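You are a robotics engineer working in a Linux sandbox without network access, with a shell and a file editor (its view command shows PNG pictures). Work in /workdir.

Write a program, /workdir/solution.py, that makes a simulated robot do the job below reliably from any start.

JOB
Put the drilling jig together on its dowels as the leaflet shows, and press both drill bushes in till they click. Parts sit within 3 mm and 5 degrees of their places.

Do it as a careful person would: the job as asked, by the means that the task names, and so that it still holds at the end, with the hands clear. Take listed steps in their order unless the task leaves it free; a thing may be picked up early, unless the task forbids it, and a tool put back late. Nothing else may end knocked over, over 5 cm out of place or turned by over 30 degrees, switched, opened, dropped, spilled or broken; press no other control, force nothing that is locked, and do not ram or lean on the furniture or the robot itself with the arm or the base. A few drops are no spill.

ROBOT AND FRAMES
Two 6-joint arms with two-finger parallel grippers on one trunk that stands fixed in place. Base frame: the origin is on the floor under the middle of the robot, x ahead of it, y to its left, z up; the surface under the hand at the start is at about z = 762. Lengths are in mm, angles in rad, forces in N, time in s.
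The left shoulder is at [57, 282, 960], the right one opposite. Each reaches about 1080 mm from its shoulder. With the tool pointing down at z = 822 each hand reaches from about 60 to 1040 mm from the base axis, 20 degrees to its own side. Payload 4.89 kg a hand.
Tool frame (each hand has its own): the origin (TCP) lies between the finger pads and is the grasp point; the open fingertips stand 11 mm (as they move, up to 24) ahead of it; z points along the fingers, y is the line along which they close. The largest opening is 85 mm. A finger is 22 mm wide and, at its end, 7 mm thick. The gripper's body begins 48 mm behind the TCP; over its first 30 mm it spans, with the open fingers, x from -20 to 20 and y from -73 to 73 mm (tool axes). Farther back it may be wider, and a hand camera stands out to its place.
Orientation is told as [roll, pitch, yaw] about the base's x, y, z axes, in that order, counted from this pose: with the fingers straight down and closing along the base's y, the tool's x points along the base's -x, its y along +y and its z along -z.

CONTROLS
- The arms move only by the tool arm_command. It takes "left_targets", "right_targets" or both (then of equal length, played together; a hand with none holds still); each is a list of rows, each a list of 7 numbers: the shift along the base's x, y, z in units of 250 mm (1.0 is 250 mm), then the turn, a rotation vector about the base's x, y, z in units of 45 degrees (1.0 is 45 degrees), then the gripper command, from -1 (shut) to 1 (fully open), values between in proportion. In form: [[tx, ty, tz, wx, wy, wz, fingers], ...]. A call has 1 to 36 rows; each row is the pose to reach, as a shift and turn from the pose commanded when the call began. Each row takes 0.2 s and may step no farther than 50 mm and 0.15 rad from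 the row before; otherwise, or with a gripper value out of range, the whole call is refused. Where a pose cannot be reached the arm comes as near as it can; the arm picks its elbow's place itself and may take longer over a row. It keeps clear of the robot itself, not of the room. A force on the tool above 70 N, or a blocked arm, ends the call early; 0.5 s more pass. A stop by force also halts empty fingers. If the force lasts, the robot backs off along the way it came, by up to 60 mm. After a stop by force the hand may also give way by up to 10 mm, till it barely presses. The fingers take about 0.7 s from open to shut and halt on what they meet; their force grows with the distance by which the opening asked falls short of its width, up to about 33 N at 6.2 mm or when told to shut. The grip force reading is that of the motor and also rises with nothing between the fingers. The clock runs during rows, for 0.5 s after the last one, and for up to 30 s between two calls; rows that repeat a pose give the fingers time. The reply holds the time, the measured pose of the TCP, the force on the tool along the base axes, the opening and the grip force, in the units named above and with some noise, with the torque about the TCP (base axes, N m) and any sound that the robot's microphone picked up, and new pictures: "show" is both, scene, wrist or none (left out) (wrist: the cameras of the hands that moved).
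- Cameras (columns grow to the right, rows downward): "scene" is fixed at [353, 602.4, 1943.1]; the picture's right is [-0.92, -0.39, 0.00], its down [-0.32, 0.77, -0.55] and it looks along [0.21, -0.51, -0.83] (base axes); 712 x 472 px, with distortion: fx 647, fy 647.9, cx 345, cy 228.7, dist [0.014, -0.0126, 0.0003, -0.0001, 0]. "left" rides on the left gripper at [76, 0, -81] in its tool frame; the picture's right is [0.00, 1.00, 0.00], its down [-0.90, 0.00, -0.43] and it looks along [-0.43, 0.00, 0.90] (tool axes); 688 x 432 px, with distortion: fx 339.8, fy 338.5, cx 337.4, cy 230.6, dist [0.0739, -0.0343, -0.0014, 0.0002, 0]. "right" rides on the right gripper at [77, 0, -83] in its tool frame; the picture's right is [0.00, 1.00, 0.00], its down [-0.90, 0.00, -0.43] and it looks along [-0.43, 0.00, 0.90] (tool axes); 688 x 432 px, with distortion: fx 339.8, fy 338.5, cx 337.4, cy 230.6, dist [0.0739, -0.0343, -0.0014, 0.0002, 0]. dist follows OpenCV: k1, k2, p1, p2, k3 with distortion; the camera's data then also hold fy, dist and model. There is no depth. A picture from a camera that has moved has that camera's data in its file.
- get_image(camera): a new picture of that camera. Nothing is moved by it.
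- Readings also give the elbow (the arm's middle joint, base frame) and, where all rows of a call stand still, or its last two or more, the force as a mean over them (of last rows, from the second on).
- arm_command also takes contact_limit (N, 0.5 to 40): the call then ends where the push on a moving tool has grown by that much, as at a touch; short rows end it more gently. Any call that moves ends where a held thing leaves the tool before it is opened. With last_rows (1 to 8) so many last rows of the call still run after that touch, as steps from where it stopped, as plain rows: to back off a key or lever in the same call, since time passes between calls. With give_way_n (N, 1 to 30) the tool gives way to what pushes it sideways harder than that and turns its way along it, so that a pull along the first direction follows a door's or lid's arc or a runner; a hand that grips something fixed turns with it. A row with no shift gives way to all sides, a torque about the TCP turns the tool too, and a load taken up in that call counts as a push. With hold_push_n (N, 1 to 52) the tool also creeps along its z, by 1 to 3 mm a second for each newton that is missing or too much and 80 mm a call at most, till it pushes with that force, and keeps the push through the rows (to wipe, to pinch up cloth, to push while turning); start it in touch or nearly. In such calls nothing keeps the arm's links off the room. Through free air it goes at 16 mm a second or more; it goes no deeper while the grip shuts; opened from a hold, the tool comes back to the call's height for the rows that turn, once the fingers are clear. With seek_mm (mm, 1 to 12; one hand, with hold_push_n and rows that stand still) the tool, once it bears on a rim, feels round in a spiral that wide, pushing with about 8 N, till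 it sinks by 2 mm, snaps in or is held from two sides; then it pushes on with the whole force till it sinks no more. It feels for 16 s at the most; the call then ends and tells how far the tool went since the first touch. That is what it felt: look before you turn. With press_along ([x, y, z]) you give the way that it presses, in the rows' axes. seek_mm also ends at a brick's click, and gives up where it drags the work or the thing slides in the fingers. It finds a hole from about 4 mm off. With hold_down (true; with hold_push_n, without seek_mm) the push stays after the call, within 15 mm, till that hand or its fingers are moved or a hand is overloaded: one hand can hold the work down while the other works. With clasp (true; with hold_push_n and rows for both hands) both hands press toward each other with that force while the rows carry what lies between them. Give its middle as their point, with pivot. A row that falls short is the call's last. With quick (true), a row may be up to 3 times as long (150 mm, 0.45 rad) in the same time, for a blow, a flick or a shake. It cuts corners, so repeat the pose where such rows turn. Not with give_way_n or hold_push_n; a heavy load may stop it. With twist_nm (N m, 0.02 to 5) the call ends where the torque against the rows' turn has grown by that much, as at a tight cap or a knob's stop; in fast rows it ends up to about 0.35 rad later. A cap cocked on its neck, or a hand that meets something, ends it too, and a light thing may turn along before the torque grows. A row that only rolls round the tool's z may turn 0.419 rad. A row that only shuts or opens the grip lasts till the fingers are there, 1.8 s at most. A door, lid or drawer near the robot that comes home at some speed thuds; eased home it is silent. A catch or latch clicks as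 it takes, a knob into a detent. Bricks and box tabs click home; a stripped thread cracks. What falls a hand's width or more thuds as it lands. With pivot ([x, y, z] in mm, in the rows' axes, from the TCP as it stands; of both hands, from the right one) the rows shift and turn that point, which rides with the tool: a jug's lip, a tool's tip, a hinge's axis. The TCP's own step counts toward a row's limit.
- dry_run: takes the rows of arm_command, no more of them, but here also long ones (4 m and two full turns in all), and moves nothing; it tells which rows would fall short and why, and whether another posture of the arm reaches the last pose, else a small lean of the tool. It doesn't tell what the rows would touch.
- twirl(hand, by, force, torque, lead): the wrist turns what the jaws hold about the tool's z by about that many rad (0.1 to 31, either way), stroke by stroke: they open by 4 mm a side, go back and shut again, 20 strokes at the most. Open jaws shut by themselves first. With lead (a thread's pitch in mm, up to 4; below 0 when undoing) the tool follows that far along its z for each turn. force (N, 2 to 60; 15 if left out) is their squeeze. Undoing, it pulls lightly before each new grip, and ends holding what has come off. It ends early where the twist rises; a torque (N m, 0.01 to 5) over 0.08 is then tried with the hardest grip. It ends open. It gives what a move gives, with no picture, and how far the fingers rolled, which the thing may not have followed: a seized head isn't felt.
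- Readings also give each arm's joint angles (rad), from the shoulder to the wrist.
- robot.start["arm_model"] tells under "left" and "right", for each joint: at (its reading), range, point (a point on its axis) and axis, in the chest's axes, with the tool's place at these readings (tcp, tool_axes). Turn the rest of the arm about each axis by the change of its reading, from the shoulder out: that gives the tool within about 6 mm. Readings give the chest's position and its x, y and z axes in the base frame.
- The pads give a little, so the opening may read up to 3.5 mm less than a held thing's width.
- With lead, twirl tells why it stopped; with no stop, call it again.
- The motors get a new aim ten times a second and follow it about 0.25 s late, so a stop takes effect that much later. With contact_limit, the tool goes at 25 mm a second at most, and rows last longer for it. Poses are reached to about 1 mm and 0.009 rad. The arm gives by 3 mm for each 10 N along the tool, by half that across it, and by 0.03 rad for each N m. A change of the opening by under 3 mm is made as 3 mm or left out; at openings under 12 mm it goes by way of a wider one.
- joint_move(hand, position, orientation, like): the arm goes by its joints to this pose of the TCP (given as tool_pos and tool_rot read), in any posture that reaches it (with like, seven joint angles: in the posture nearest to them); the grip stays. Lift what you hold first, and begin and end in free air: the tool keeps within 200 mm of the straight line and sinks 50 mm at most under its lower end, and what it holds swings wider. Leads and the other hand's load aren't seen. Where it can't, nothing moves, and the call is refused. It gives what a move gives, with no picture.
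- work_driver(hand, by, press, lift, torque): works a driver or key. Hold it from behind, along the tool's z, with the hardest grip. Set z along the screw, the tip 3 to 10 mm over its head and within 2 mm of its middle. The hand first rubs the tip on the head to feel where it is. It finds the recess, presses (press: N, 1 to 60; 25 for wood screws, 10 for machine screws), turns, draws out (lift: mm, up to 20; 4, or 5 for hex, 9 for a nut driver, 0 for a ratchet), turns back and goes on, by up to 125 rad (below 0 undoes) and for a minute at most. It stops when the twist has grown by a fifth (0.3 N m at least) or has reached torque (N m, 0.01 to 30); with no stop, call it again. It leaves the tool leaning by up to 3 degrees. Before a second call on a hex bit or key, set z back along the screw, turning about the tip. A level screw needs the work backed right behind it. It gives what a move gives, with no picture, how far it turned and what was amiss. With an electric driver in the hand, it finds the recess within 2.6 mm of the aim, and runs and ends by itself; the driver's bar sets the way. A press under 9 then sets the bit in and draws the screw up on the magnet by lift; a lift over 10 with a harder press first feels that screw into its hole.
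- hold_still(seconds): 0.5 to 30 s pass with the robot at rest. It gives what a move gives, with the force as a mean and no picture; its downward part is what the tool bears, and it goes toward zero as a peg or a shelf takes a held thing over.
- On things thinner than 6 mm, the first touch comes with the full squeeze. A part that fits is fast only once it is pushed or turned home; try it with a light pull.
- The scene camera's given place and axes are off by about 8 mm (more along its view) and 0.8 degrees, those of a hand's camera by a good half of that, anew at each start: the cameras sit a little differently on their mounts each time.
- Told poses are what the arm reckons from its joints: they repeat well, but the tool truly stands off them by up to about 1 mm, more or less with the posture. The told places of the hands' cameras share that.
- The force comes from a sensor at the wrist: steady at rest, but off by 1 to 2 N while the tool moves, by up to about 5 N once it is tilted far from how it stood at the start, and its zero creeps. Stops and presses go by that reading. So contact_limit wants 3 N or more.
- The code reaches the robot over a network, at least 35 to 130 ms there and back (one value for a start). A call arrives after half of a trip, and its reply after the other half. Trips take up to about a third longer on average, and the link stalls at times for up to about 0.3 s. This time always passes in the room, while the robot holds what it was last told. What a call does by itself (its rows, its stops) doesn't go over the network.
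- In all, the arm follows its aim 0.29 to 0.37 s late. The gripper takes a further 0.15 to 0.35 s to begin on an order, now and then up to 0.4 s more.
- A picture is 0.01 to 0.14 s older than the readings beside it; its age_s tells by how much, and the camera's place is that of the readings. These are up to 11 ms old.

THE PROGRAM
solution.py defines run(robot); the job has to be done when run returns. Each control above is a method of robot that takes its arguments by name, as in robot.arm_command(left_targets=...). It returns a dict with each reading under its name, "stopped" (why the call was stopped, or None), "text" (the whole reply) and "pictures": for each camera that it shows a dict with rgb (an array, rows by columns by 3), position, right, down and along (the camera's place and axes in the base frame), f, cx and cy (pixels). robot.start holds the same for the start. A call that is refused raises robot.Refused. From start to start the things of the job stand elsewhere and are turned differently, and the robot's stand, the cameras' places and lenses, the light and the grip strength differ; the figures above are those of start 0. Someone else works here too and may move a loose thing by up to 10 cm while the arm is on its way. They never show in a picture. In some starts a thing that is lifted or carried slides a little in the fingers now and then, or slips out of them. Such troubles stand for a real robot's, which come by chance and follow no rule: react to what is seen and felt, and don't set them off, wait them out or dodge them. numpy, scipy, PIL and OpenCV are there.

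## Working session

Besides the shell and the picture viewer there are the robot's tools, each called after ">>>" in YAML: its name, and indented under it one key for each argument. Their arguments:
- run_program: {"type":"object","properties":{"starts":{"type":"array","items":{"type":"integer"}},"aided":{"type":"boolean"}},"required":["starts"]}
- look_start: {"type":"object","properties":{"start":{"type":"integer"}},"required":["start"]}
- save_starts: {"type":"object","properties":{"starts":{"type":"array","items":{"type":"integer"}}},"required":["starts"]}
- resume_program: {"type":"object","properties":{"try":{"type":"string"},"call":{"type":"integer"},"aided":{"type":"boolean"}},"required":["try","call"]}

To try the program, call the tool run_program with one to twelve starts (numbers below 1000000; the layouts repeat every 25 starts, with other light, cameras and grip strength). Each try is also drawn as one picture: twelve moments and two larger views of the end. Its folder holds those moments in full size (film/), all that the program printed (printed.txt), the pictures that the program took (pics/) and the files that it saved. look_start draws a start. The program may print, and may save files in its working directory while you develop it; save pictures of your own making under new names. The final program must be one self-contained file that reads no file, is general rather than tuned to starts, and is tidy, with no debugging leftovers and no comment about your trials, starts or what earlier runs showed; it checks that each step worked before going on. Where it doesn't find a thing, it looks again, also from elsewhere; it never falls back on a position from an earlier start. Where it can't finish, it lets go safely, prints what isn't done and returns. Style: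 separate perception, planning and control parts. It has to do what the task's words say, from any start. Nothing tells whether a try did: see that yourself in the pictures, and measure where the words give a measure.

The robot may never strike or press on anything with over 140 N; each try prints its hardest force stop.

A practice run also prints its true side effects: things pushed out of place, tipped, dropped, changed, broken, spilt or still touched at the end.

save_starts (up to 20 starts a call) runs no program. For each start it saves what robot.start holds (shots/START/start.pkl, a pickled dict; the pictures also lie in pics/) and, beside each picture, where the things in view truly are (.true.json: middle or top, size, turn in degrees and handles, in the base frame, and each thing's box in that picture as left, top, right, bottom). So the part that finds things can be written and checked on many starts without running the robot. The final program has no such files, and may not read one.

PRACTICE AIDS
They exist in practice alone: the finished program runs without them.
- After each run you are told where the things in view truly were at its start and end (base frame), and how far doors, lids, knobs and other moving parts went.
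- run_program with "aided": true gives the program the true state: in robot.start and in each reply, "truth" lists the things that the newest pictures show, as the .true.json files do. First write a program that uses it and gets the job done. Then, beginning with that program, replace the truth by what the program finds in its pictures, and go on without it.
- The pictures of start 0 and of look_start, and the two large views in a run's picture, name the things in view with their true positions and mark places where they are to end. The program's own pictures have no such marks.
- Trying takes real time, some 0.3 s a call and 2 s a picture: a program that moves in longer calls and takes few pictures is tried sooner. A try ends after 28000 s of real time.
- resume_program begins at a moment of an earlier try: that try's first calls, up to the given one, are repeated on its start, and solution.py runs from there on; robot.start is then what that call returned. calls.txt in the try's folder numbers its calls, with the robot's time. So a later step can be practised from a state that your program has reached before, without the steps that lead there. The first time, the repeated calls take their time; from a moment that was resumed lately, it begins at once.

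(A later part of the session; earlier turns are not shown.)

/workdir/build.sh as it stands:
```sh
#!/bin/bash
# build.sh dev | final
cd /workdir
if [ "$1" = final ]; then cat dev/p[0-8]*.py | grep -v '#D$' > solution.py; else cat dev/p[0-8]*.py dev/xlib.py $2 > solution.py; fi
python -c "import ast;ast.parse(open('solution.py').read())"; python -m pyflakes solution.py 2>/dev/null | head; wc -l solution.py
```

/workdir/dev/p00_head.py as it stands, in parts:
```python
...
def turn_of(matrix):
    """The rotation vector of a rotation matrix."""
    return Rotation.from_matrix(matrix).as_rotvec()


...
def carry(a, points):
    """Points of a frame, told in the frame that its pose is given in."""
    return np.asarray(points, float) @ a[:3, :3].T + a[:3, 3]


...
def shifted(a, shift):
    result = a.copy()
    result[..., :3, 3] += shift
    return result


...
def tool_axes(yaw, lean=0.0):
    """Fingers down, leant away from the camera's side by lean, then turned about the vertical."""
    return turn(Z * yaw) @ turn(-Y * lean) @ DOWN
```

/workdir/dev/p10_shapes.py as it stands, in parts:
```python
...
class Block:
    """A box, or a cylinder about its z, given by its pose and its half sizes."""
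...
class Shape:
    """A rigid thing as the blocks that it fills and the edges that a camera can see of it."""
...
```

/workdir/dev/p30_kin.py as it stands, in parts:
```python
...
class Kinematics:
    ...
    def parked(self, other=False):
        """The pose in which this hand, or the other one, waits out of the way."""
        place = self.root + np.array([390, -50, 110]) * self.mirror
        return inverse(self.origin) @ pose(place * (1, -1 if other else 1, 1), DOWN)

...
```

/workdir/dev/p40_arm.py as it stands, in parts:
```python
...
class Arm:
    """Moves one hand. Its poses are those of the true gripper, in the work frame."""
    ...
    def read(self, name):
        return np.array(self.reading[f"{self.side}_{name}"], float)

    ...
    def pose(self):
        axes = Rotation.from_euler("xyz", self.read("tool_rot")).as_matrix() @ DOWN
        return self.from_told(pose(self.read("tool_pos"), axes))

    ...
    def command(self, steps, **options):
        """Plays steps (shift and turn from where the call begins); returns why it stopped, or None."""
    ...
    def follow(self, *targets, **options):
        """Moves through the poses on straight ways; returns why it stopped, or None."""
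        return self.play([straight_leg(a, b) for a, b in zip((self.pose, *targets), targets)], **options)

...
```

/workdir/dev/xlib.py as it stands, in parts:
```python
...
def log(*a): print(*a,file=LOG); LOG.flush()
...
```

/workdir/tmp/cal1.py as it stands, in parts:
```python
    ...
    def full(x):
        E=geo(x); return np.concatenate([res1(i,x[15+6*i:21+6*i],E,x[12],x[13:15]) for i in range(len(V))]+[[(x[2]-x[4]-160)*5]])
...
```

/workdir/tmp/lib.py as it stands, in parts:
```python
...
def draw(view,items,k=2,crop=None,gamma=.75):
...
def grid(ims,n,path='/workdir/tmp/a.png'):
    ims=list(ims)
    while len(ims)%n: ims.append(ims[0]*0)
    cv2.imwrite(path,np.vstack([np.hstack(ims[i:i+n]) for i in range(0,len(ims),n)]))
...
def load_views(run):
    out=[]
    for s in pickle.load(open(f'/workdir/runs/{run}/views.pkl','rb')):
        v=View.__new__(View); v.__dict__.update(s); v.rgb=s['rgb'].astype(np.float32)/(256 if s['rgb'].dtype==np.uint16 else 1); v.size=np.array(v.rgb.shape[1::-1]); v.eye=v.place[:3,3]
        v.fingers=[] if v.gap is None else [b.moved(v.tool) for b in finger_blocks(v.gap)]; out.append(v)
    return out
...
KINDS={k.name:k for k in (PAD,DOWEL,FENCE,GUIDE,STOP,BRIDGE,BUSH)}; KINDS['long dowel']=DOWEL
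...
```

```bash
cd /workdir; cut -c1-230 runs/008_start21/log.txt | sed -n '15,200p'; tail -8 runs/008_start24/log.txt | cut -c1-200;  tail -12 runs/008_start0/log.txt | cut -c1-200
```

```text
STEP 0 t 65
  take backing pad right lean 0 skew 0 cost 0.5 merit 0.79 [ 0.3  0.4  0.6  0.2 -0.1  0.0] at [ 128.0 -242.0  -14.0] TRUE[-0.3 -0.4  0.9] T0
   gap 60.1 F [ 0.7 -0.2 -0.4] off [-0.4  0.1 -0.1  0.1 -0.2  0.1]
   held sup 0.66 n 76 [-0.7  0.1  0.2 -1.2] TRUE[-1.3 -0.3  0.8] T0
   held sup 0.76 n 76 [ 0.1 -0.0  0.1  0.3] TRUE[-0.6  0.0  1.2] T1
   jig sup 0.93 n 82 [ 0.1  0.1 -0.0  0.0 -0.0 -0.0]
   aligned [-0.8  0.3  9.3 -0.2 -0.0  0.4]
   down h 6.6 [-0.6  0.2] F [ 0.1 -0.2  0.7] M [0.0 0.1 0.0] ["stopped in row 6 (right hand): the force on the tool changed by as much as was asked; the commanded pose now lies on the row's line, as far along as t"] TRUE[-1.0  0.0
   seek h -1.4 [0.1 0.0] F [-0.9 -0.1  1.3] ['the right tool went since the first touch: [0.3, -0.2, -7.9]', 'stopped in row 5 (right hand): it sank and bears again, or is held from two sides; the commanded pose is now the measure
   check 0.82 [ 0.1  0.4 -0.3  0.1 -0.1 -0.0] TRUE[-1.0  0.0  0.0] T0
STEP 1 t 122
  take backing pad right lean 16 skew 0 cost 0.7 merit 0.71 [-0.2  0.5  0.5  0.0 -0.3 -0.2] at [-128.0 -294.0  -17.0] TRUE[-0.5  0.3  0.8] T16
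   gap 33.8 F [-0.5 -1.7 -1.1] off [ 0.3 -1.0 -0.1  0.0  0.2 -0.3]
   held sup 0.78 n 66 [-0.1  0.0  0.2 -0.6] TRUE[-0.8  0.1  0.3] T16
   held sup 0.90 n 66 [-0.4  0.0  0.2  0.4] TRUE[ 0.7 -0.8  0.8] T1
   jig sup 0.94 n 88 [-0.7 -0.3  0.0  0.0  0.0 -0.0]
   aligned [-0.3 -0.6 10.2 -0.1 -0.3  0.3]
   down h 7.0 [ 0.3 -0.4] F [0.0 0.0 0.6] M [0.0 0.0 0.0] ["stopped in row 7 (right hand): the force on the tool changed by as much as was asked; the commanded pose now lies on the row's line, as far along as t"] TRUE[-1.0 -2.0  8
   seek h -1.0 [0.8 1.0] F [-0.3 -0.6  0.8] ['the right tool went since the first touch: [0.4, 1.3, -8.0]', 'stopped in row 5 (right hand): it sank and bears again, or is held from two sides; the commanded pose is now the measured
   check 0.84 [-0.2  0.6 -0.2 -0.0  0.5 -0.0] TRUE[-1.0 -0.0  0.0] T0
STEP 2 t 154
  take dowel left lean 0 skew 0 cost 0.3 merit 0.67 [-0.0  0.9 -0.0  0.1 -0.0  0.0] at [ -1.0 196.0   6.0] TRUE[-0.4 -0.4  0.3] T0
   gap 10.1 F [ 0.2 -0.2  0.8] off [ 0.5  0.1 -0.4 -0.0  0.1  0.4]
   held sup 0.68 n 31 [-0.3  0.0 -0.1 -0.4] TRUE[-0.8 -0.3  0.4] T0
   held sup 0.80 n 32 [-0.0 -0.0  0.1 -0.1] TRUE[-0.3 -0.5  0.2] T0
   jig sup 0.94 n 145 [ 0.2  0.2 -0.2 -0.0 -0.0  0.0]
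   aligned [-0.1  0.3 17.4 -0.1  0.2  0.1]
   down h -0.2 [-0.2 -0.0] F [-1.4  1.0  6.0] M [0.0 0.0 0.0] [] TRUE[-0.5  0.0  0.0] T0
   press h -0.1 [ 1.0 -0.3] F [-2.0  1.0 31.0] [] TRUE[-0.5  0.0  0.0] T1
   check 0.69 [ 0.1 -0.1  0.0 -0.1 -0.0  0.0] TRUE[-0.5  0.0  0.0] T0
STEP 3 t 205
  take dowel left lean 0 skew 0 cost 0.3 merit 0.64 [-0.0  0.5 -0.0 -0.1 -0.1 -0.0] at [ -0.0 238.0   5.0] TRUE[-0.1 -0.2  0.5] T0
   gap 10.1 F [-0.2 -0.1  0.7] off [ 0.0  0.1 -0.0 -0.2 -0.2  0.0]
   held sup 0.55 n 32 [-0.2  0.0  0.2 -0.7] TRUE[-0.4 -0.5  0.6] T0
   held sup 0.72 n 32 [-0.1 -0.0  0.1 -0.2] TRUE[-0.3 -0.1  0.7] T1
   jig sup 0.90 n 247 [ 0.1 -0.2  0.1  0.0 -0.0  0.1]
   aligned [-0.2 -0.1 18.3  0.3 -0.2 -0.3]
   down h -0.5 [ 0.5 -0.2] F [-1.4  0.9  7.2] M [0.0 0.0 0.0] [] TRUE[ 0.5 -0.0  0.0] T1
   press h -0.1 [1.0 0.5] F [-5.1  3.7 33.5] [] TRUE[ 0.5 -0.0  0.0] T1
   check 0.75 [-0.2 -0.0  0.0 -0.0 -0.0 -0.0] TRUE[-0.5 -0.0  0.0] T0
STEP 4 t 249
  take dowel left lean 1 skew 0 cost 0.3 merit 0.64 [ 0.6  0.1  0.0 -0.0  0.0 -0.0] at [ -0.0 280.0   5.0] TRUE[-0.6 -0.0  0.5] T0
   gap 10.1 F [-0.3 -0.9  0.0] off [-0.4  0.1  0.3  0.4 -0.2 -0.1]
   held sup 0.57 n 31 [ 0.1  0.0  0.3 -0.4] TRUE[ 0.1 -0.4  0.4] T1
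   held sup 0.78 n 37 [-3.1  0.0  5.1 11.6] TRUE[-3.7 -0.0  5.6] T1
   held sup 0.47 n 36 [-0.1 -0.0 -0.0 -0.3] TRUE[-4.1  0.8  5.0] T11
   jig sup 0.86 n 284 [-0.1  0.2  0.1 -0.0 -0.0  0.0]
   aligned [-0.2 -0.3 18.4 -0.1  0.1  0.1]
   down h 6.1 [-0.3  0.0] F [ 0.3 -0.6  1.3] M [ 0.1 -0.0  0.0] ["stopped in row 11 (left hand): the force on the tool changed by as much as was asked; the commanded pose now lies on the row's line, as far along as t"] TRUE[-4.5  
   press h 9.6 [ 4.7 -0.4] F [-0.7 -0.5  4.3] ["stopped in row 13 (left hand): the force on the tool changed by as much as was asked; the commanded pose now lies on the row's line, as far along as t"] TRUE[-2.5  1.0  9.0] T7
   check 0.50 [-1.0  0.6 -0.1 -0.0 -0.1 -0.0] TRUE[-2.5  1.0  9.0] T7
STEP 5 t 296
  take dowel left lean 0 skew 0 cost 0.3 merit 0.49 [-0.6  1.1 -0.1 -0.0 -0.1 -0.0] at [-56.0 238.0   6.0] TRUE[-0.3 -0.6  0.3] T0
   gap 10.1 F [-0.5 -1.0  1.6] off [-0.9  0.3  0.1  0.1  0.0 -0.2]
   held sup 0.55 n 31 [-0.3  0.0  0.1 -0.8] TRUE[-0.1 -0.6  0.3] T0
   held sup 0.77 n 31 [-0.2  0.0 -0.3  0.2] TRUE[-0.8 -0.1 -0.1] T1
   jig sup 0.73 n 346 [ 0.1 -0.0  0.0  0.0 -0.0 -0.1]
   aligned [-0.1  0.1 17.9 -0.1 -0.0  0.1]
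   down h -0.3 [ 0.0 -0.1] F [-2.2  0.8  9.3] M [0.0 0.0 0.0] [] TRUE[-0.5 -0.0  0.0] T1
   press h -0.3 [ 1.1 -0.5] F [-3.4  1.0 34.1] [] TRUE[ 0.5 -1.0  0.0] T1
   check 0.64 [ 0.3 -0.0  0.1 -0.0  0.1  0.0] TRUE[-0.5 -0.0  0.0] T0
STEP 6 t 336
  take dowel left lean 0 skew 0 cost 0.3 merit 0.53 [ 0.7  0.6  0.1 -0.1  0.0 -0.0] at [-56.0 279.0   6.0] TRUE[-0.2  0.1 -0.0] T0
   gap 10.1 F [-0.6  0.1  1.3] off [ 0.3 -0.3  0.6  0.1  0.0  0.3]
   held sup 0.67 n 30 [ 0.2 -0.0  0.2 -0.0] TRUE[-0.4 -0.6  0.2] T0
   held sup 0.77 n 30 [-0.2 -0.0  0.1 -0.8] TRUE[-0.6  0.1 -0.2] T0
   jig sup 0.85 n 266 [ 0.3  0.0 -0.2 -0.0 -0.0 -0.0]
   aligned [ 0.4 -0.1 18.2 -0.3  0.1 -0.4]
   down h 10.6 [ 0.5 -0.5] F [-0.8 -0.9 -0.6] M [ 0.1 -0.1  0.0] ["stopped in row 8 (left hand): the force on the tool changed by as much as was asked; the commanded pose now lies on the row's line, as far along as th"] TRUE[ 0.5 
   press h 6.8 [ 1.9 -0.5] F [ 0.1 -1.0  3.7] ["stopped in row 15 (left hand): the force on the tool changed by as much as was asked; the commanded pose now lies on the row's line, as far along as t"] TRUE[ 1.5 -1.0  6.0] T3
   check 0.55 [ 0.1 -0.5  0.0  0.5 -0.0 -0.0] TRUE[ 1.5 -1.0  6.0] T3
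STEP 7 t 374
  take dowel left lean 0 skew 0 cost 0.3 merit 0.52 [ 0.6  0.2  0.1  0.0  0.1 -0.0] at [-55.0 196.0   5.0] TRUE[-0.4  0.1  0.5] T0
   gap 10.1 F [-0.9 -0.5  0.8] off [ 0.1  0.0 -0.2  0.2 -0.2 -0.2]
   held sup 0.69 n 32 [ 0.2 -0.0  0.2 -0.0] TRUE[-0.1 -0.2  0.7] T0
   held sup 0.81 n 32 [-0.0  0.0  0.0 -0.1] TRUE[-0.3 -0.1  0.6] T0
   jig sup 0.79 n 232 [-0.1  0.0  0.1 -0.0  0.0 -0.0]
   aligned [ 1.0  0.4 18.2 -0.0  0.0  0.0]
   down h 14.0 [ 0.9 -0.4] F [-0.7 -0.6  1.8] M [-0.0 -0.1  0.0] ["stopped in row 7 (left hand): the force on the tool changed by as much as was asked; the commanded pose now lies on the row's line, as far along as th"] TRUE[ 0.5 
   seek h 8.0 [-1.6 -1.6] F [-1.2 -0.5  1.3] ['the left tool went since the first touch: [-2.8, -3.0, -3.9]', 'stopped in row 5 (left hand): it sank and bears again, or is held from two sides; the commanded pose is now the measure
   press h -0.4 [2.4 0.6] F [-1.0  3.2 33.1] [] TRUE[-0.5 -1.0  0.0] T2
   check 0.59 [-1.0 -1.5 -0.1  0.5 -0.3 -0.0] TRUE[-0.5 -1.0  0.0] T2
STEP 8 t 419
  take long fence left lean 0 skew 0 cost 0.4 merit 0.86 [ 0.3  0.6 -0.2  0.0 -0.2 -0.0] at [150.0  20.0  -9.0] TRUE[-0.4 -0.3 -0.4] T0
   gap 25.9 F [-1.1 -0.1  1.2] off [-0.2 -0.2 -0.1 -0.1 -0.2 -0.4]
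   held sup 0.73 n 52 [ 0.2  0.0  0.4 -0.1] TRUE[-0.1 -0.8  0.6] T0
   held sup 0.76 n 54 [0.1 0.0 0.3 0.1] TRUE[ 0.2 -1.0  0.4] T0
   jig sup 0.70 n 209 [-0.3 -0.7 -0.3 -0.0 -0.0  0.0]
   aligned [ 0.1 -1.0 46.3  0.1 -0.4 -0.3]
   down h -0.2 [0.1 0.1] F [-2.2  0.4  7.0] M [ 0.0 -0.0  0.0] [] TRUE[-0.5 -1.0  0.0] T0
   check 0.74 [ 0.0 -0.0 -0.4  0.0  0.1 -0.3] TRUE[-0.5 -1.0  0.0] T0
STEP 9 t 449
  take short guide left lean 0 skew 0 cost 0.4 merit 0.87 [ 0.4  0.8  0.1  0.0 -0.1 -0.2] at [111.0 240.0  -9.0] TRUE[-0.4 -0.6 -0.1] T0
   gap 25.9 F [-0.8 -0.4  0.6] off [-0.1  0.2 -0.0 -0.2  0.0 -0.1]
   held sup 0.82 n 100 [ 0.2 -0.0  0.2 -0.1] TRUE[-0.1 -0.8 -0.5] T0
   held sup 0.88 n 100 [ 0.0  0.0 -0.0 -0.0] TRUE[-0.7 -0.3 -0.3] T1
   jig sup 0.43 n 275 [ 0.3 -0.1 -0.0 -0.0  0.0  0.2]
   aligned [ 0.4 -0.8 48.7 -0.0 -0.1  0.1]
   down h 42.2 [ 1.2 -1.4] F [-0.4 -2.3  3.1] M [ 0.1 -0.1 -0.0] ["stopped in row 9 (left hand): the force on the tool changed by as much as was asked; the commanded pose now lies on the row's line, as far along as th"] TRUE[ 0.5 
   seek h -0.7 [ 0.9 -1.9] F [-1.3 -0.0  2.1] ['the left tool went since the first touch: [0.7, 2.3, -43.1]', 'stopped in row 5 (left hand): it sank and bears again, or is held from two sides; the commanded pose is now the measure
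   check 0.82 [-1.3 -1.1  0.6 -0.0 -0.3  0.2] TRUE[ 0.5 -2.0  1.0] T1
STEP 10 t 493
  take end stop left lean 0 skew 0 cost 0.5 merit 0.89 [ 0.4  0.4 -0.1  0.1 -0.3  0.2] at [98.0 -1.0 -9.0] TRUE[-0.4 -0.4 -0.3] T0
   gap 25.9 F [-1.3 -0.6  1.4] off [ 0.1  0.8 -0.6 -0.1 -0.2 -0.0]
   held sup 0.93 n 101 [ 0.1 -0.1  0.2 -0.1] TRUE[ 0.0 -0.4 -0.0] T0
   held sup 0.87 n 101 [-0.1  0.1  0.1 -0.2] TRUE[-0.9 -1.2 -0.2] T0
   jig sup 0.53 n 389 [ 0.5 -0.1 -0.2  0.0  0.0  0.1]
   aligned [ 0.2  0.4 46.5  0.3  0.3 -0.3]
   down h 45.2 [0.4 0.0] F [-2.0 -0.5  1.3] M [ 0.0 -0.2  0.0] ["stopped in row 5 (left hand): the force on the tool changed by as much as was asked; the commanded pose now lies on the row's line, as far along as th"] TRUE[ 0.0 -1
   seek h 40.9 [-1.0  2.1] F [-2.6 -3.0  9.0] ['the left tool went since the first touch: [-0.7, 1.8, -4.4]'] TRUE[-1.0  1.0 42.0] T3
   press h 0.0 [ 0.6 -0.4] F [-1.9 -0.9  5.2] ["stopped in row 31 (left hand): the force on the tool changed by as much as was asked; the commanded pose now lies on the row's line, as far along as t"] TRUE[-1.0 -0.0  0.0] T0
   check 0.73 [ 0.0  1.1 -0.0 -0.1 -0.2  0.2] TRUE[-1.0 -0.0  0.0] T0
STEP 11 t 549
  take bush bridge right lean 0 skew 0 cost 0.5 merit 0.88 [ 0.5  0.5 -0.1  0.2 -0.1  0.2] at [ 128.0 -149.0  -18.0] TRUE[ 0.8 -0.6 -0.4] T0
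   gap 58.0 F [-1.2 -0.7  1.7] off [-0.2 -0.6  0.3  0.3 -0.1 -0.3]
   held sup 0.82 n 156 [ 0.1  0.0 -0.1  0.1] TRUE[ 1.1 -1.1 -0.4] T0
   held sup 0.77 n 156 [-0.0  0.0  0.1  0.1] TRUE[ 0.5 -1.7 -1.0] T1
   jig sup 0.52 n 342 [-0.3  1.0  0.5  0.0  0.0 -0.1]
   aligned [ 0.4  0.5 14.7 -0.1 -0.3  0.0]
   down h -0.2 [ 0.4 -0.1] F [-0.7  0.1  5.3] M [-0.1  0.0 -0.0] [] TRUE[0.0 0.0 0.0] T0
   check 0.80 [ 0.4 -0.1 -0.1 -0.0  0.1  0.0] TRUE[0.0 0.0 0.0] T0
STEP 12 t 581
  take drill bush left lean 0 skew 0 cost 0.6 merit 0.74 [ 0.1  0.3  0.1 -0.0 -0.1 -0.0] at [-103.0   -8.0  -14.0] TRUE[-0.1 -0.3 -0.5] T0
   gap 22.0 F [-1.3 -0.4  1.0] off [-0.5 -0.3 -0.2 -0.2 -0.1  0.3]
   held sup 0.55 n 60 [-0.1 -0.0  0.0 -0.7] TRUE[ 0.3 -0.4 -0.1] T0
   held sup 0.75 n 60 [-0.0  0.0  0.0 -0.2] TRUE[-0.2 -0.0  0.0] T1
   jig sup 0.55 n 718 [ 0.1  0.0 -0.1 -0.0  0.0 -0.3]
   aligned [-0.2  0.0 13.1  0.1  0.0  0.0]
   down h 1.1 [0.1 0.0] F [-2.8 -0.0 10.3] M [ 0.1 -0.2  0.0] [] TRUE[1.0 0.0 1.5] T1
   press h -0.2 [ 0.8 -0.5] F [-1.7 -1.0  4.6] ['heard: snap', "stopped in row 11 (left hand): the force on the tool changed by as much as was asked; the commanded pose now lies on the row's line, as far along as t"] TRUE[1.0 0.0 
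   press2 h -0.4 [ 1.0 -0.5] F [-8.2  1.8 51.0] [] TRUE[ 1.0  0.0 -0.5] T0
   check 0.43 [ 0.1  0.0  0.0 -0.0 -0.0 -0.0] TRUE[1.0 0.0 0.5] T0
STEP 13 t 627
  take drill bush right lean 0 skew 0 cost 0.6 merit 0.74 [ 1.3  0.3  0.2  0.0 -0.2  0.0] at [ 153.0 -308.0  -14.0] TRUE[-1.0 -0.5 -0.4] T0
   gap 22.0 F [-0.1 -0.2  0.7] off [ 0.7  0.3 -0.3 -0.3  0.1 -0.3]
   held sup 0.48 n 59 [ 0.1 -0.0 -0.2 -0.2] TRUE[-1.2 -0.8 -0.2] T1
   held sup 0.76 n 60 [ 0.0  0.0 -0.2 -0.3] TRUE[ 0.6 -0.2  0.1] T2
   jig sup 0.58 n 428 [ 0.1 -0.1  0.1 -0.0  0.0  0.2]
   aligned [ 0.8  0.2 12.8 -0.2 -0.1 -0.2]
   down h 1.1 [0.8 0.1] F [-1.1 -0.4  9.3] M [ 0.0 -0.0  0.0] [] TRUE[ 0.0 -0.0  0.5] T2
   press h -0.0 [-0.6  0.3] F [-7.0 -4.5 30.9] ['heard: snap'] TRUE[-1.0 -0.0  0.5] T0
   press2 h -0.1 [-0.4  0.5] F [-10.6  -7.6  51.0] [] TRUE[ 0.0 -0.0 -0.5] T0
   check 0.44 [ 0.1 -0.0  0.0  0.0  0.0  0.0] TRUE[ 0.0 -0.0  0.5] T0
END 674.9
    ~~~~~~~~~~~^^^^^^
  File "solution.py", line 1773, in do_step
    self.take(part, move)
    ~~~~~~~~~^^^^^^^^^^^^
  File "solution.py", line 1594, in take
    raise Trouble(f"the {kind.name} isn't where it was")
<run_path>.Trouble: the backing pad isn't where it was

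    try: _run(robot); log('END',robot.now)
         ~~~~^^^^^^^
  File "solution.py", line 1797, in run
    job.do_step(step)
    ~~~~~~~~~~~^^^^^^
  File "solution.py", line 1773, in do_step
    self.take(part, move)
    ~~~~~~~~~^^^^^^^^^^^^
  File "solution.py", line 1600, in take
    raise Trouble(f"the fingers met something on their way to the {kind.name}")
<run_path>.Trouble: the fingers met something on their way to the dowel
```

```bash
cd /workdir; short() { sed -e 's/"stopped in row \([0-9]*\) ([a-z]* hand): the force on the tool changed[^]]*/LIM\1/' -e "s/'stopped in row [0-9]* ([a-z]* hand): \([^;]*\);[^]]*/\1/" -e 's/  */ /g' $1; }; short runs/008_start24/log.txt | head -17 | cut -c1-170; echo; short runs/008_start0/log.txt | grep -A40 'STEP 4' | grep -v '^ File\|^ ~\|jig sup'| cut -c1-170 | head -22; echo; short runs/008_start9/log.txt | grep -v 'jig sup\|gap\|aligned' | sed -n '/STEP 2/,/STEP 8/p' | cut -c1-150
```

```text
spot dowel 0.73 [ -0.0 238.0 6.0] [-0.0 0.0 1.0]
spot dowel 0.66 [-55.0 238.0 6.0] [-0.0 -0.0 1.0]
spot dowel 0.64 [ -0.0 196.0 6.0] [-0.0 0.0 1.0]
spot dowel 0.64 [-55.0 196.0 5.0] [-0.0 0.0 1.0]
spot dowel 0.61 [ -8.0 -202.0 -20.0] [-0.1 1.0 -0.0]
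spot dowel 0.61 [ -0.0 280.0 5.0] [-0.0 0.0 1.0]
spot long fence 0.94 [150.0 20.0 -9.0] [-0.0 -0.0 1.0]
spot short guide 0.93 [-107.0 -20.0 -9.0] [-0.0 0.0 1.0]
spot end stop 0.91 [141.0 231.0 -9.0] [ 0.0 -0.0 1.0]
spot bush bridge 0.92 [ 143.0 -225.0 -18.0] [-0.0 0.0 1.0]
spot backing pad 0.84 [ 63.0 -245.0 -15.0] [0.0 0.0 1.0]
spot backing pad 0.53 [ 5.0 -209.0 -15.0] [0.0 0.0 1.0]
spot drill bush 0.72 [ 175.0 -148.0 -14.0] [-0.0 0.0 1.0]
spot drill bush 0.62 [ 155.0 -299.0 -14.0] [-0.0 0.0 1.0]
STEP 0 t 67
 take backing pad right lean 0 skew 0 cost 0.5 merit 0.29 [-0.5 0.2 0.0 0.1 -0.0 0.0] at [ 5.0 -209.0 -15.0] TRUE[-0.4 9.0 0.7] T0
Traceback (most recent call last):

STEP 4 t 262
 take dowel left lean 0 skew 0 cost 0.3 merit 0.58 [ 0.3 -0.8 0.0 0.1 0.0 0.0] at [ 0.0 239.0 6.0] TRUE[-1.1 0.6 0.5] T0
 gap 10.0 F [-0.3 -0.3 0.3] off [ 0.2 0.0 -0.3 0.1 -0.1 -0.0]
 held sup 0.63 n 31 [-0.3 0.0 -0.1 -0.2] TRUE[-1.2 0.7 0.8] T0
 held sup 0.76 n 39 [-2.1 -0.0 4.8 9.6] TRUE[-3.2 1.5 5.8] T0
 held sup 0.53 n 40 [0.0 0.0 0.1 0.1] TRUE[-3.7 1.3 5.4] T9
 aligned [-0.2 0.5 18.1 0.0 -0.1 0.1]
 down h 6.6 [-0.8 0.3] F [-0.0 -0.3 1.2] M [-0.0 -0.0 -0.0] [LIM10] TRUE[-4.5 2.0 11.0] T9
 press h 9.8 [4.8 0.2] F [-0.9 -0.5 2.9] [LIM14] TRUE[-1.5 2.0 9.0] T5
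 check 0.39 [ 0.0 1.1 -0.0 -0.3 0.0 0.0] TRUE[-1.5 2.0 9.0] T5
STEP 5 t 307
 take dowel left lean 0 skew 0 cost 0.4 merit 0.52 [-0.5 -0.5 -0.0 -0.0 -0.1 0.0] at [-55.0 238.0 6.0] TRUE[0.1 0.6 0.1] T0
 gap 10.0 F [-0.0 -0.2 0.7] off [-0.4 0.6 -0.4 0.2 -0.4 0.5]
 held sup 0.68 n 44 [-0.4 0.0 -0.1 -0.3] TRUE[-0.3 0.4 0.3] T0
 held sup 0.72 n 44 [-0.1 0.0 0.1 -0.2] TRUE[-0.1 -0.0 -0.0] T0
 aligned [-0.1 0.0 17.5 0.2 0.2 -0.1]
 down h 9.2 [ 0.7 -0.3] F [-0.2 -0.4 1.3] M [ 0.1 -0.1 0.0] [LIM9] TRUE[ 0.5 -0.0 9.0] T1
 press h 0.5 [ 1.1 -1.3] F [-5.1 1.3 33.0] [] TRUE[ 0.5 -0.0 0.0] T3
 check 0.44 [ 0.8 -0.8 0.2 0.2 0.1 0.0] TRUE[ 0.5 -0.0 0.0] T2
STEP 6 t 346
 take dowel left lean 29 skew 0 cost 4.8 merit 0.51 [ 0.0 1.6 0.0 -0.6 0.0 0.0] at [-66.0 264.0 -0.0] TRUE[ 8.7 16.1 6.3] T0
Traceback (most recent call last):

STEP 2 t 153
 take dowel right lean 0 skew 0 cost 0.4 merit 0.50 [-0.1 0.3 -0.0 0.1 -0.0 -0.0] at [-55.0 196.0 5.0] TRUE[1.2 0.2 0.8] T0
 held sup 0.63 n 29 [-1.0 0.0 -0.7 -0.4] TRUE[ 0.7 0.1 -0.1] T0
 held sup 0.68 n 29 [ 0.0 -0.0 0.3 -0.9] TRUE[ 0.2 -0.1 0.4] T0
 down h -0.5 [0.3 0.0] F [-1.4 -1.1 8.5] M [0.0 0.1 0.0] [] TRUE[-0.5 0.0 0.0] T1
 press h 0.4 [1.6 0.2] F [-0.9 -1.1 30.6] [] TRUE[0.5 0.0 0.0] T2
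 check 0.71 [-0.5 0.0 -0.0 -0.1 -0.1 0.0] TRUE[-0.5 0.0 0.0] T0
STEP 3 t 198
 take dowel left lean 0 skew 0 cost 0.3 merit 0.65 [-0.2 0.1 -0.1 -0.1 -0.1 -0.0] at [ -0.0 238.0 6.0] TRUE[-0.0 -0.1 0.4] T0
 held sup 0.51 n 28 [-0.4 0.0 -0.1 -0.6] TRUE[-0.0 -0.3 0.5] T0
 held sup 0.84 n 34 [-2.9 0.0 5.5 11.5] TRUE[-2.6 0.2 5.7] T1
 held sup 0.74 n 37 [-4.6 -0.0 2.2 -4.7] TRUE[8.8 2.6 6.5] T11
 held sup 0.80 n 37 [-0.0 0.0 0.2 0.1] TRUE[6.0 5.5 7.2] T6
 down h 8.7 [0.3 0.5] F [ 0.2 -0.4 1.0] M [0.0 0.0 0.0] [LIM9] TRUE[ 5.5 7.0 16.0] T6
 press h -16.8 [ 0.0 -0.4] F [-0.1 -0.2 0.2] [] TRUE[ 97.5 -49.0 -33.0] T90
 check 0.02 [-0.2 0.6 -0.0 -0.3 -0.2 -0.0] TRUE[ 97.5 -49.0 -33.0] T90
STEP 4 t 262
 take dowel left lean 0 skew 0 cost 0.3 merit 0.64 [ 1.5 -0.4 0.1 -0.0 0.1 -0.0] at [ -1.0 280.0 6.0] TRUE[-1.0 0.4 0.1] T0
 held sup 0.72 n 29 [-0.2 0.0 -0.1 -0.3] TRUE[-0.8 -0.3 -0.4] T0
 held sup 0.87 n 34 [-2.6 0.0 5.0 9.0] TRUE[-2.8 0.8 4.8] T0
 held sup 0.53 n 34 [-0.1 0.0 0.1 0.0] TRUE[-4.7 0.8 4.8] T9
 down h 6.1 [-0.1 0.1] F [0.0 0.3 1.7] M [-0.0 0.1 0.0] [LIM11] TRUE[-4.5 1.0 11.0] T8
 press h 8.9 [ 3.9 -1.0] F [ 0.3 -0.6 3.1] [LIM14] TRUE[-1.5 0.0 8.0] T5
 check 0.51 [ 0.1 -0.5 0.0 0.3 -0.0 -0.0] TRUE[-1.5 0.0 8.0] T5
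STEP 5 t 311
 take dowel left lean 0 skew 0 cost 0.3 merit 0.63 [0.8 0.3 0.0 0.1 0.0 0.0] at [ -0.0 196.0 5.0] TRUE[-1.1 0.2 0.6] T0
 held sup 0.69 n 29 [ 0.3 -0.0 0.2 0.0] TRUE[-1.1 0.5 0.1] T0
 held sup 0.78 n 29 [ 0.0 0.0 -0.0 -0.0] TRUE[-0.8 0.7 0.2] T0
 down h 8.9 [0.4 0.3] F [ 1.5 -0.2 -2.2] M [-0.1 0.1 0.0] [LIM9] TRUE[-0.5 0.0 10.0] T0
 press h 0.3 [ 1.6 -0.9] F [-3.2 -0.3 30.9] [] TRUE[1.5 0.0 0.0] T2
 check 0.61 [ 0.3 -0.1 0.1 0.1 0.0 0.0] TRUE[0.5 0.0 0.0] T2
STEP 6 t 350
 take dowel left lean 0 skew 0 cost 0.3 merit 0.60 [ 0.4 0.3 0.0 0.1 -0.0 0.0] at [-55.0 238.0 6.0] TRUE[1.2 0.5 0.1] T0
 held sup 0.53 n 28 [ 0.2 -0.0 0.2 -0.1] TRUE[ 1.4 -0.1 0.4] T0
 held sup 0.84 n 34 [-1.7 0.1 4.7 10.6] TRUE[-1.3 0.0 5.0] T0
 held sup 0.49 n 34 [0.2 0.0 0.0 0.2] TRUE[-1.2 1.1 4.5] T10
 down h 10.1 [-1.1 0.0] F [-0.3 -0.1 1.4] M [-0.0 0.1 0.0] [LIM9] TRUE[-4.5 1.0 15.0] T10
 press h -17.6 [-0.2 0.1] F [ 0.3 -0.2 0.1] [] TRUE[ -0.5 -60.0 0.0] T2
 check 0.07 [-1.2 0.1 -0.1 0.0 -0.2 -0.0] TRUE[ -0.5 -60.0 0.0] T2
STEP 7 t 395
 take dowel left lean 0 skew 0 cost 0.3 merit 0.57 [ 0.9 -0.1 0.1 0.1 0.1 0.0] at [-56.0 280.0 6.0] TRUE[-0.2 0.7 -0.2] T0
 held sup 0.68 n 28 [ 0.1 -0.0 0.2 -0.2] TRUE[-0.1 0.6 -0.2] T0
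 held sup 0.79 n 29 [ 0.0 0.0 0.0 -0.1] TRUE[-0.1 0.6 -0.6] T0
 down h 11.4 [ 0.3 -0.1] F [ 0.3 -0.2 -1.1] M [-0.0 0.0 0.0] [LIM8] TRUE[ 0.5 0.0 11.0] T0
 press h 4.0 [ 1.2 -0.7] F [ 1.9 -1.0 3.5] [LIM16] TRUE[0.5 0.0 3.0] T2
 check 0.67 [ 1.3 -0.8 0.2 0.2 0.2 -0.0] TRUE[0.5 0.0 3.0] T2
STEP 8 t 431
```

```bash
cd /workdir; cat >> tmp/lib.py <<'E'
def items_of(v):
    out=[]
    for a,p in v.items:
        out.append((KINDS[a].shape if isinstance(a,str) else Shape([Block(*b) for b in a[0]],a[1]),p))
    return out
def tagged(run,tag): return [v for v in load_views(run) if v.tag==tag]
E
cat > tmp/v2.py <<'E'
exec(open('/workdir/tmp/lib.py').read())
H=[v for v in tagged('008_start9','held') if v.items[0][0]=='dowel']
ims=[draw(v,it,3,(carry(v.tool,Z*22),75)) for v in (H[0],H[2],H[3]) for it in ([],)]+[draw(v,items_of(v),3,(carry(v.tool,Z*22),75)) for v in (H[0],H[2],H[3])]
grid(ims,3)
E
python tmp/v2.py
```

```text
(no output)
```

View /workdir/tmp/a.png

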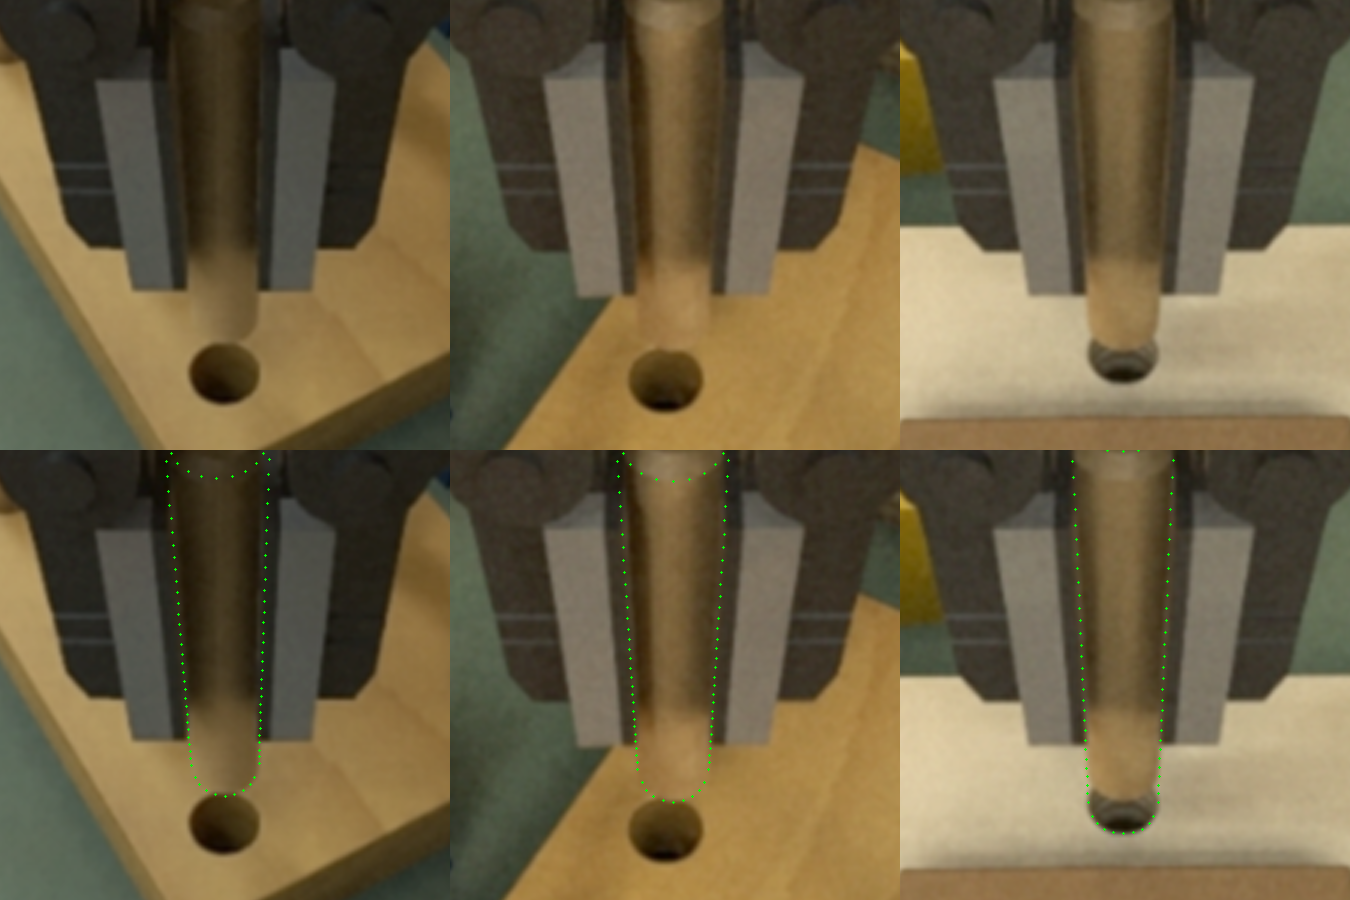

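```bash
cd /workdir; cat > dev/e6.py <<'E'
def run(robot):
    a=Arm(robot,'left'); b=Arm(robot,'right'); rng=np.random.default_rng(1); out=[]
    b.follow(b.kinematics.parked())
    a.follow(pose((760,30,930),tool_axes(0.2)))
    def do(d,rows=1,tag=''):
        a.command([np.r_[d,0,0,0]]*rows); out.append((tag,np.array(d,float),a.pose,a.read('joint angles'),a.reading['time_s']))
    do((0,0,-10))
    for ax in range(3):
        for sg in (1,-1,1):
            for k in range(8): do(np.eye(3)[ax]*.25*sg,tag=f'ax{ax}')
    for k in range(40): do(np.r_[rng.normal(size=2)*.6,-1.5],tag='desc')
    for k in range(4): do((0,0,0),5,tag='wait')
    for k in range(30): do(np.r_[rng.normal(size=3)*.6],3,tag='rand')
    pickle.dump(out,open('out.pkl','wb'))
E
./build.sh dev dev/e6.py
```

```text
1853 solution.py
```

>>> run_program:
  starts: [0]
  aided: true

```text
start 0: the program ran to its end; ended at 154 s after 149 calls; force stops 0; side effects: none; picture: runs/009_start0/film.png
truly, at the start (base frame, mm): backing pad middle [588.0, -177.0, 781.0], turned 20.0 degrees; backing pad middle [697.0, -350.0, 784.0], turned 142.0 degrees; long dowel middle [660.0, 210.0, 804.0], turned -90.0 degrees; long dowel middle [660.0, 168.0, 804.0], turned -90.0 degrees; long dowel middle [660.0, 126.0, 804.0], turned -90.0 degrees; long dowel middle [715.0, 210.0, 804.0], turned -90.0 degrees; long dowel middle [715.0, 168.0, 804.0], turned -90.0 degrees; long dowel middle [715.0, 126.0, 804.0], turned -90.0 degrees; long fence middle [865.0, -50.0, 789.0], turned -90.0 degrees; short guide middle [796.0, 228.0, 789.0], turned 119.0 degrees; end stop middle [813.0, -70.0, 789.0], turned -90.0 degrees; bush bridge middle [858.0, -295.0, 780.0], turned 0.0 degrees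; drill bush middle [695.0, -282.0, 784.0], turned 81.0 degrees; drill bush middle [790.0, -408.0, 772.0], turned 2.0 degrees; jig base middle [715.0, -70.0, 786.0], turned -90.0 degrees; drill bit middle [850.0, 381.0, 826.0], turned -90.0 degrees
truly, at the end (base frame, mm): backing pad middle [588.0, -177.0, 781.0], turned 20.0 degrees; backing pad middle [697.0, -350.0, 784.0], turned 142.0 degrees; long dowel middle [660.0, 210.0, 804.0], turned -90.0 degrees; long dowel middle [660.0, 168.0, 804.0], turned -90.0 degrees; long dowel middle [660.0, 126.0, 804.0], turned -90.0 degrees; long dowel middle [715.0, 210.0, 804.0], turned -90.0 degrees; long dowel middle [715.0, 168.0, 804.0], turned -90.0 degrees; long dowel middle [715.0, 126.0, 804.0], turned -90.0 degrees; long fence middle [865.0, -50.0, 789.0], turned -90.0 degrees; short guide middle [796.0, 228.0, 789.0], turned 119.0 degrees; end stop middle [813.0, -70.0, 789.0], turned -90.0 degrees; bush bridge middle [858.0, -295.0, 780.0], turned 0.0 degrees; drill bush middle [695.0, -282.0, 784.0], turned 81.0 degrees; drill bush middle [790.0, -408.0, 772.0], turned 2.0 degrees; drilling jig board middle [750.0, -70.0, 778.0], turned -90.0 degrees; jig base middle [715.0, -70.0, 786.0], turned -90.0 degrees
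```

```bash
cd /workdir; cat > tmp/v3.py <<'E'
exec(open('/workdir/tmp/lib.py').read())
import matplotlib; matplotlib.use('Agg'); import matplotlib.pyplot as plt
o=pickle.load(open('runs/009_start0/out.pkl','rb'))
cmd=np.cumsum([x[1] for x in o],0); cmd-=cmd[0]; P=np.array([x[2][:3,3] for x in o]); P-=P[0]
R=np.array([turn_of(x[2][:3,:3]@o[0][2][:3,:3].T) for x in o])*57.3
f,ax=plt.subplots(4,1,figsize=(13,9))
for i in range(2): ax[i].plot(cmd[:,i],'.-'); ax[i].plot(P[:,i],'.-'); ax[i].grid()
ax[2].plot(P-cmd,'.-'); ax[2].grid(); ax[3].plot(R,'.-'); ax[3].grid()
plt.tight_layout(); plt.savefig('tmp/a.png',dpi=90); print(o[5][3].tolist())
E
python tmp/v3.py
```

```text
Traceback (most recent call last):
  File "/workdir/tmp/v3.py", line 2, in <module>
    import matplotlib; matplotlib.use('Agg'); import matplotlib.pyplot as plt
    ^^^^^^^^^^^^^^^^^
ModuleNotFoundError: No module named 'matplotlib'
```

View /workdir/tmp/a.png

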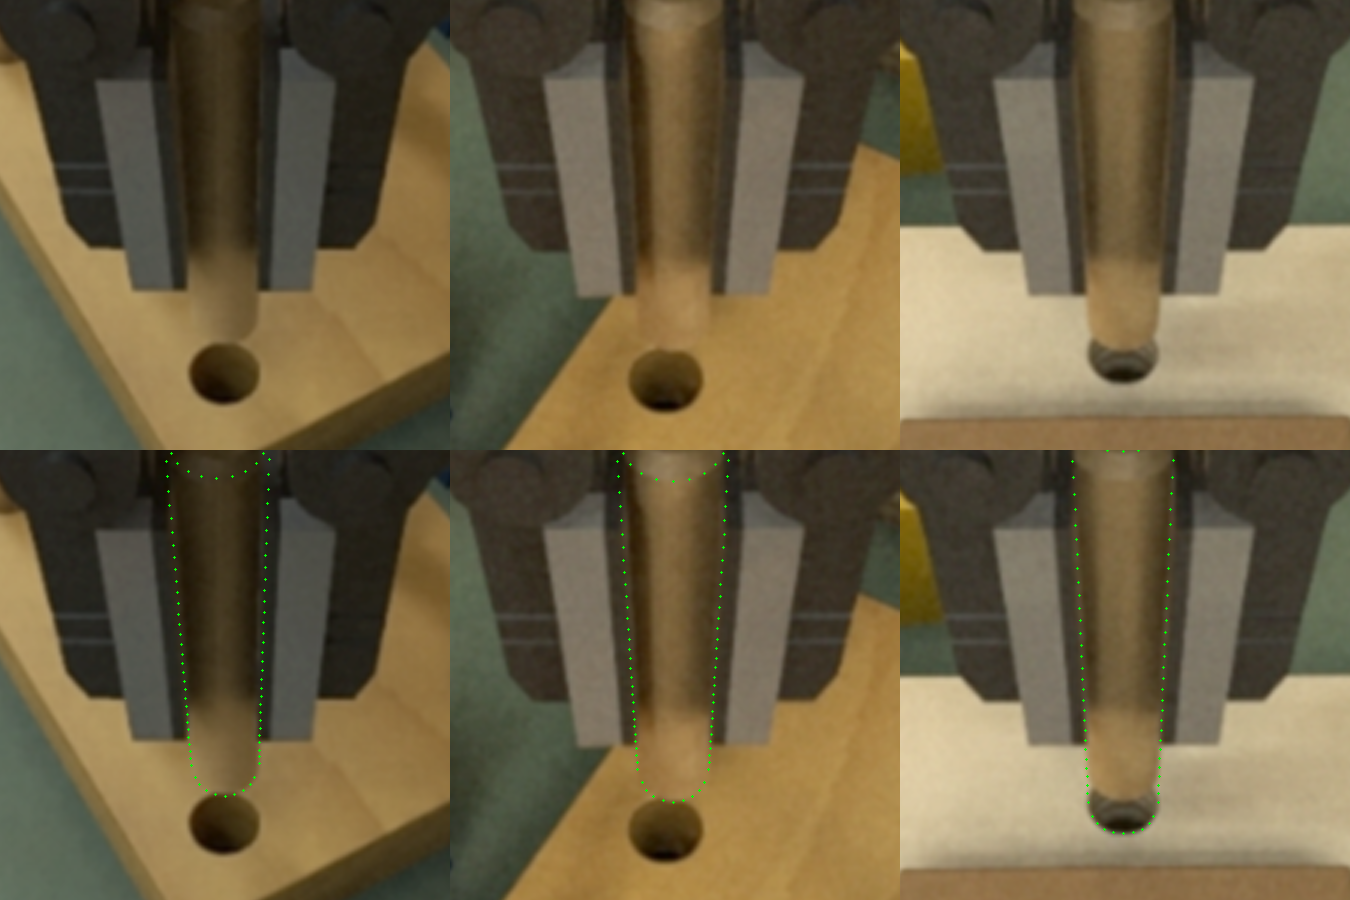

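```bash
cd /workdir; cat >> tmp/lib.py <<'E'
def plot(series,w=1200,h=170,step=.5):
    im=np.full((h,w,3),255,np.uint8); S=np.array(series); lo,hi=S.min()-.1,S.max()+.1
    Y_=lambda v:int((hi-v)/(hi-lo)*(h-1))
    for g in np.arange(np.ceil(lo/step)*step,hi,step): cv2.line(im,(0,Y_(g)),(w,Y_(g)),(215,215,215) if abs(g)>1e-6 else (90,90,90),1)
    for s,c in zip(S,((200,0,0),(0,0,220),(0,150,0))):
        p=np.array([(int(i*(w-1)/(len(s)-1)),Y_(v)) for i,v in enumerate(s)]); cv2.polylines(im,[p],False,c,1,cv2.LINE_AA)
        for q in p: cv2.circle(im,tuple(q),2,c,-1)
    im[-2:]=0; return im
E
cat > tmp/v3.py <<'E'
exec(open('/workdir/tmp/lib.py').read())
o=pickle.load(open('runs/009_start0/out.pkl','rb'))
cmd=np.cumsum([x[1] for x in o],0); cmd-=cmd[0]; P=np.array([x[2][:3,3] for x in o]); P-=P[0]
R=np.array([turn_of(x[2][:3,:3]@o[0][2][:3,:3].T) for x in o])*57.3
grid([plot([cmd[:,0],P[:,0]]),plot([cmd[:,1],P[:,1]]),plot((P-cmd).T),plot(R.T,step=.25)],1); print(o[5][3].tolist())
E
python tmp/v3.py
```

```text
[0.34, 0.815, 0.0, 0.983, 1.796, 1.571, 0.539]
```

View /workdir/tmp/a.png

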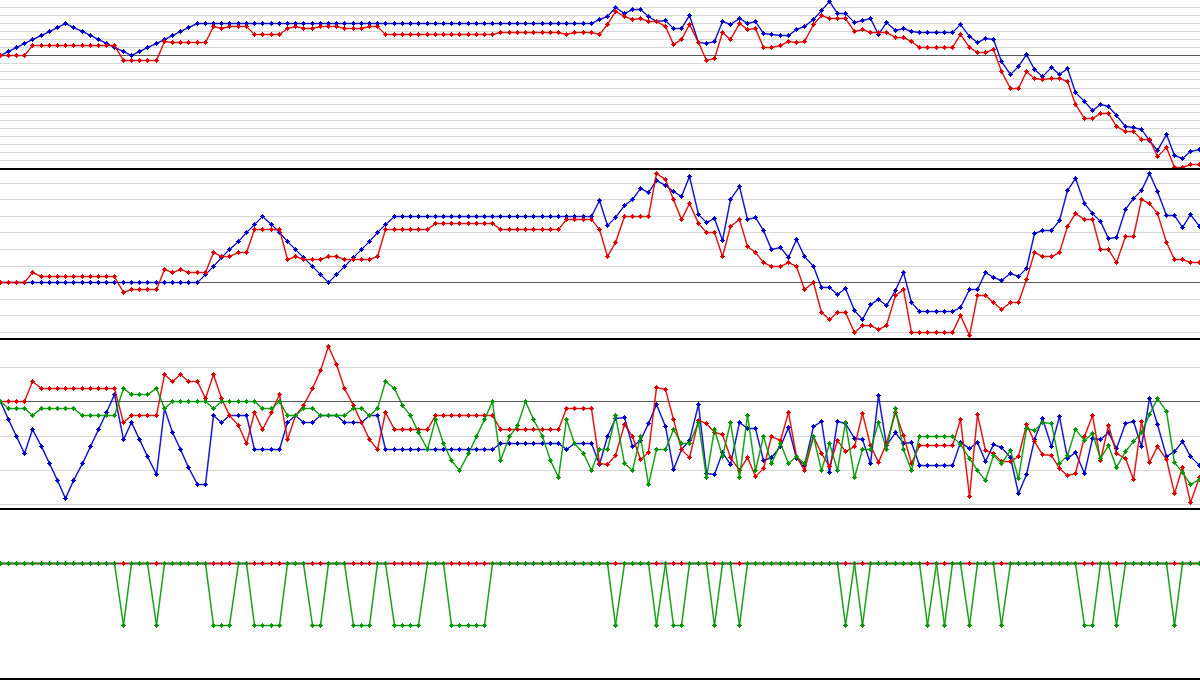

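```bash
cd /workdir; cat > dev/e6.py <<'E'
def run(robot):
    a=Arm(robot,'left'); b=Arm(robot,'right'); rng=np.random.default_rng(1)
    b.follow(b.kinematics.parked())
    C=[a.pose]
    def go(T,n=None,tag='',extra=0):
        d=np.r_[T[:3,3]-C[0][:3,3],turn_of(T[:3,:3]@C[0][:3,:3].T)]
        n=n or int(max(np.linalg.norm(d[:3])/40,np.linalg.norm(d[3:])/.12))+1
        a.command([d*(k+1)/n for k in range(n)]+[d]*extra); C[0]=T
        return np.r_[(a.pose-T)[:3,3],turn_of(a.pose[:3,:3]@T[:3,:3].T)*57.3]
    np.set_printoptions(precision=2)
    for P,yaw,lean in (((760,30,960),.2,0),((880,60,950),-1.5,.25)):
        T=pose(P,tool_axes(yaw,lean)); log('big',go(T)); log('same',go(T,3))
        for pace,n in ((10,1),(4,1),(4,3),(2,1),(2,4),(1.2,1),(1.2,4),(.6,6)):
            E=[go(shifted(C[0],-Z*pace*n),n) for k in range(4)]
            log(pace,n,*[e[:3] for e in E],E[-1][3:])
            go(shifted(T,rng.normal(size=3)*5)); go(T)
E
./build.sh dev dev/e6.py
```

```text
1855 solution.py
```

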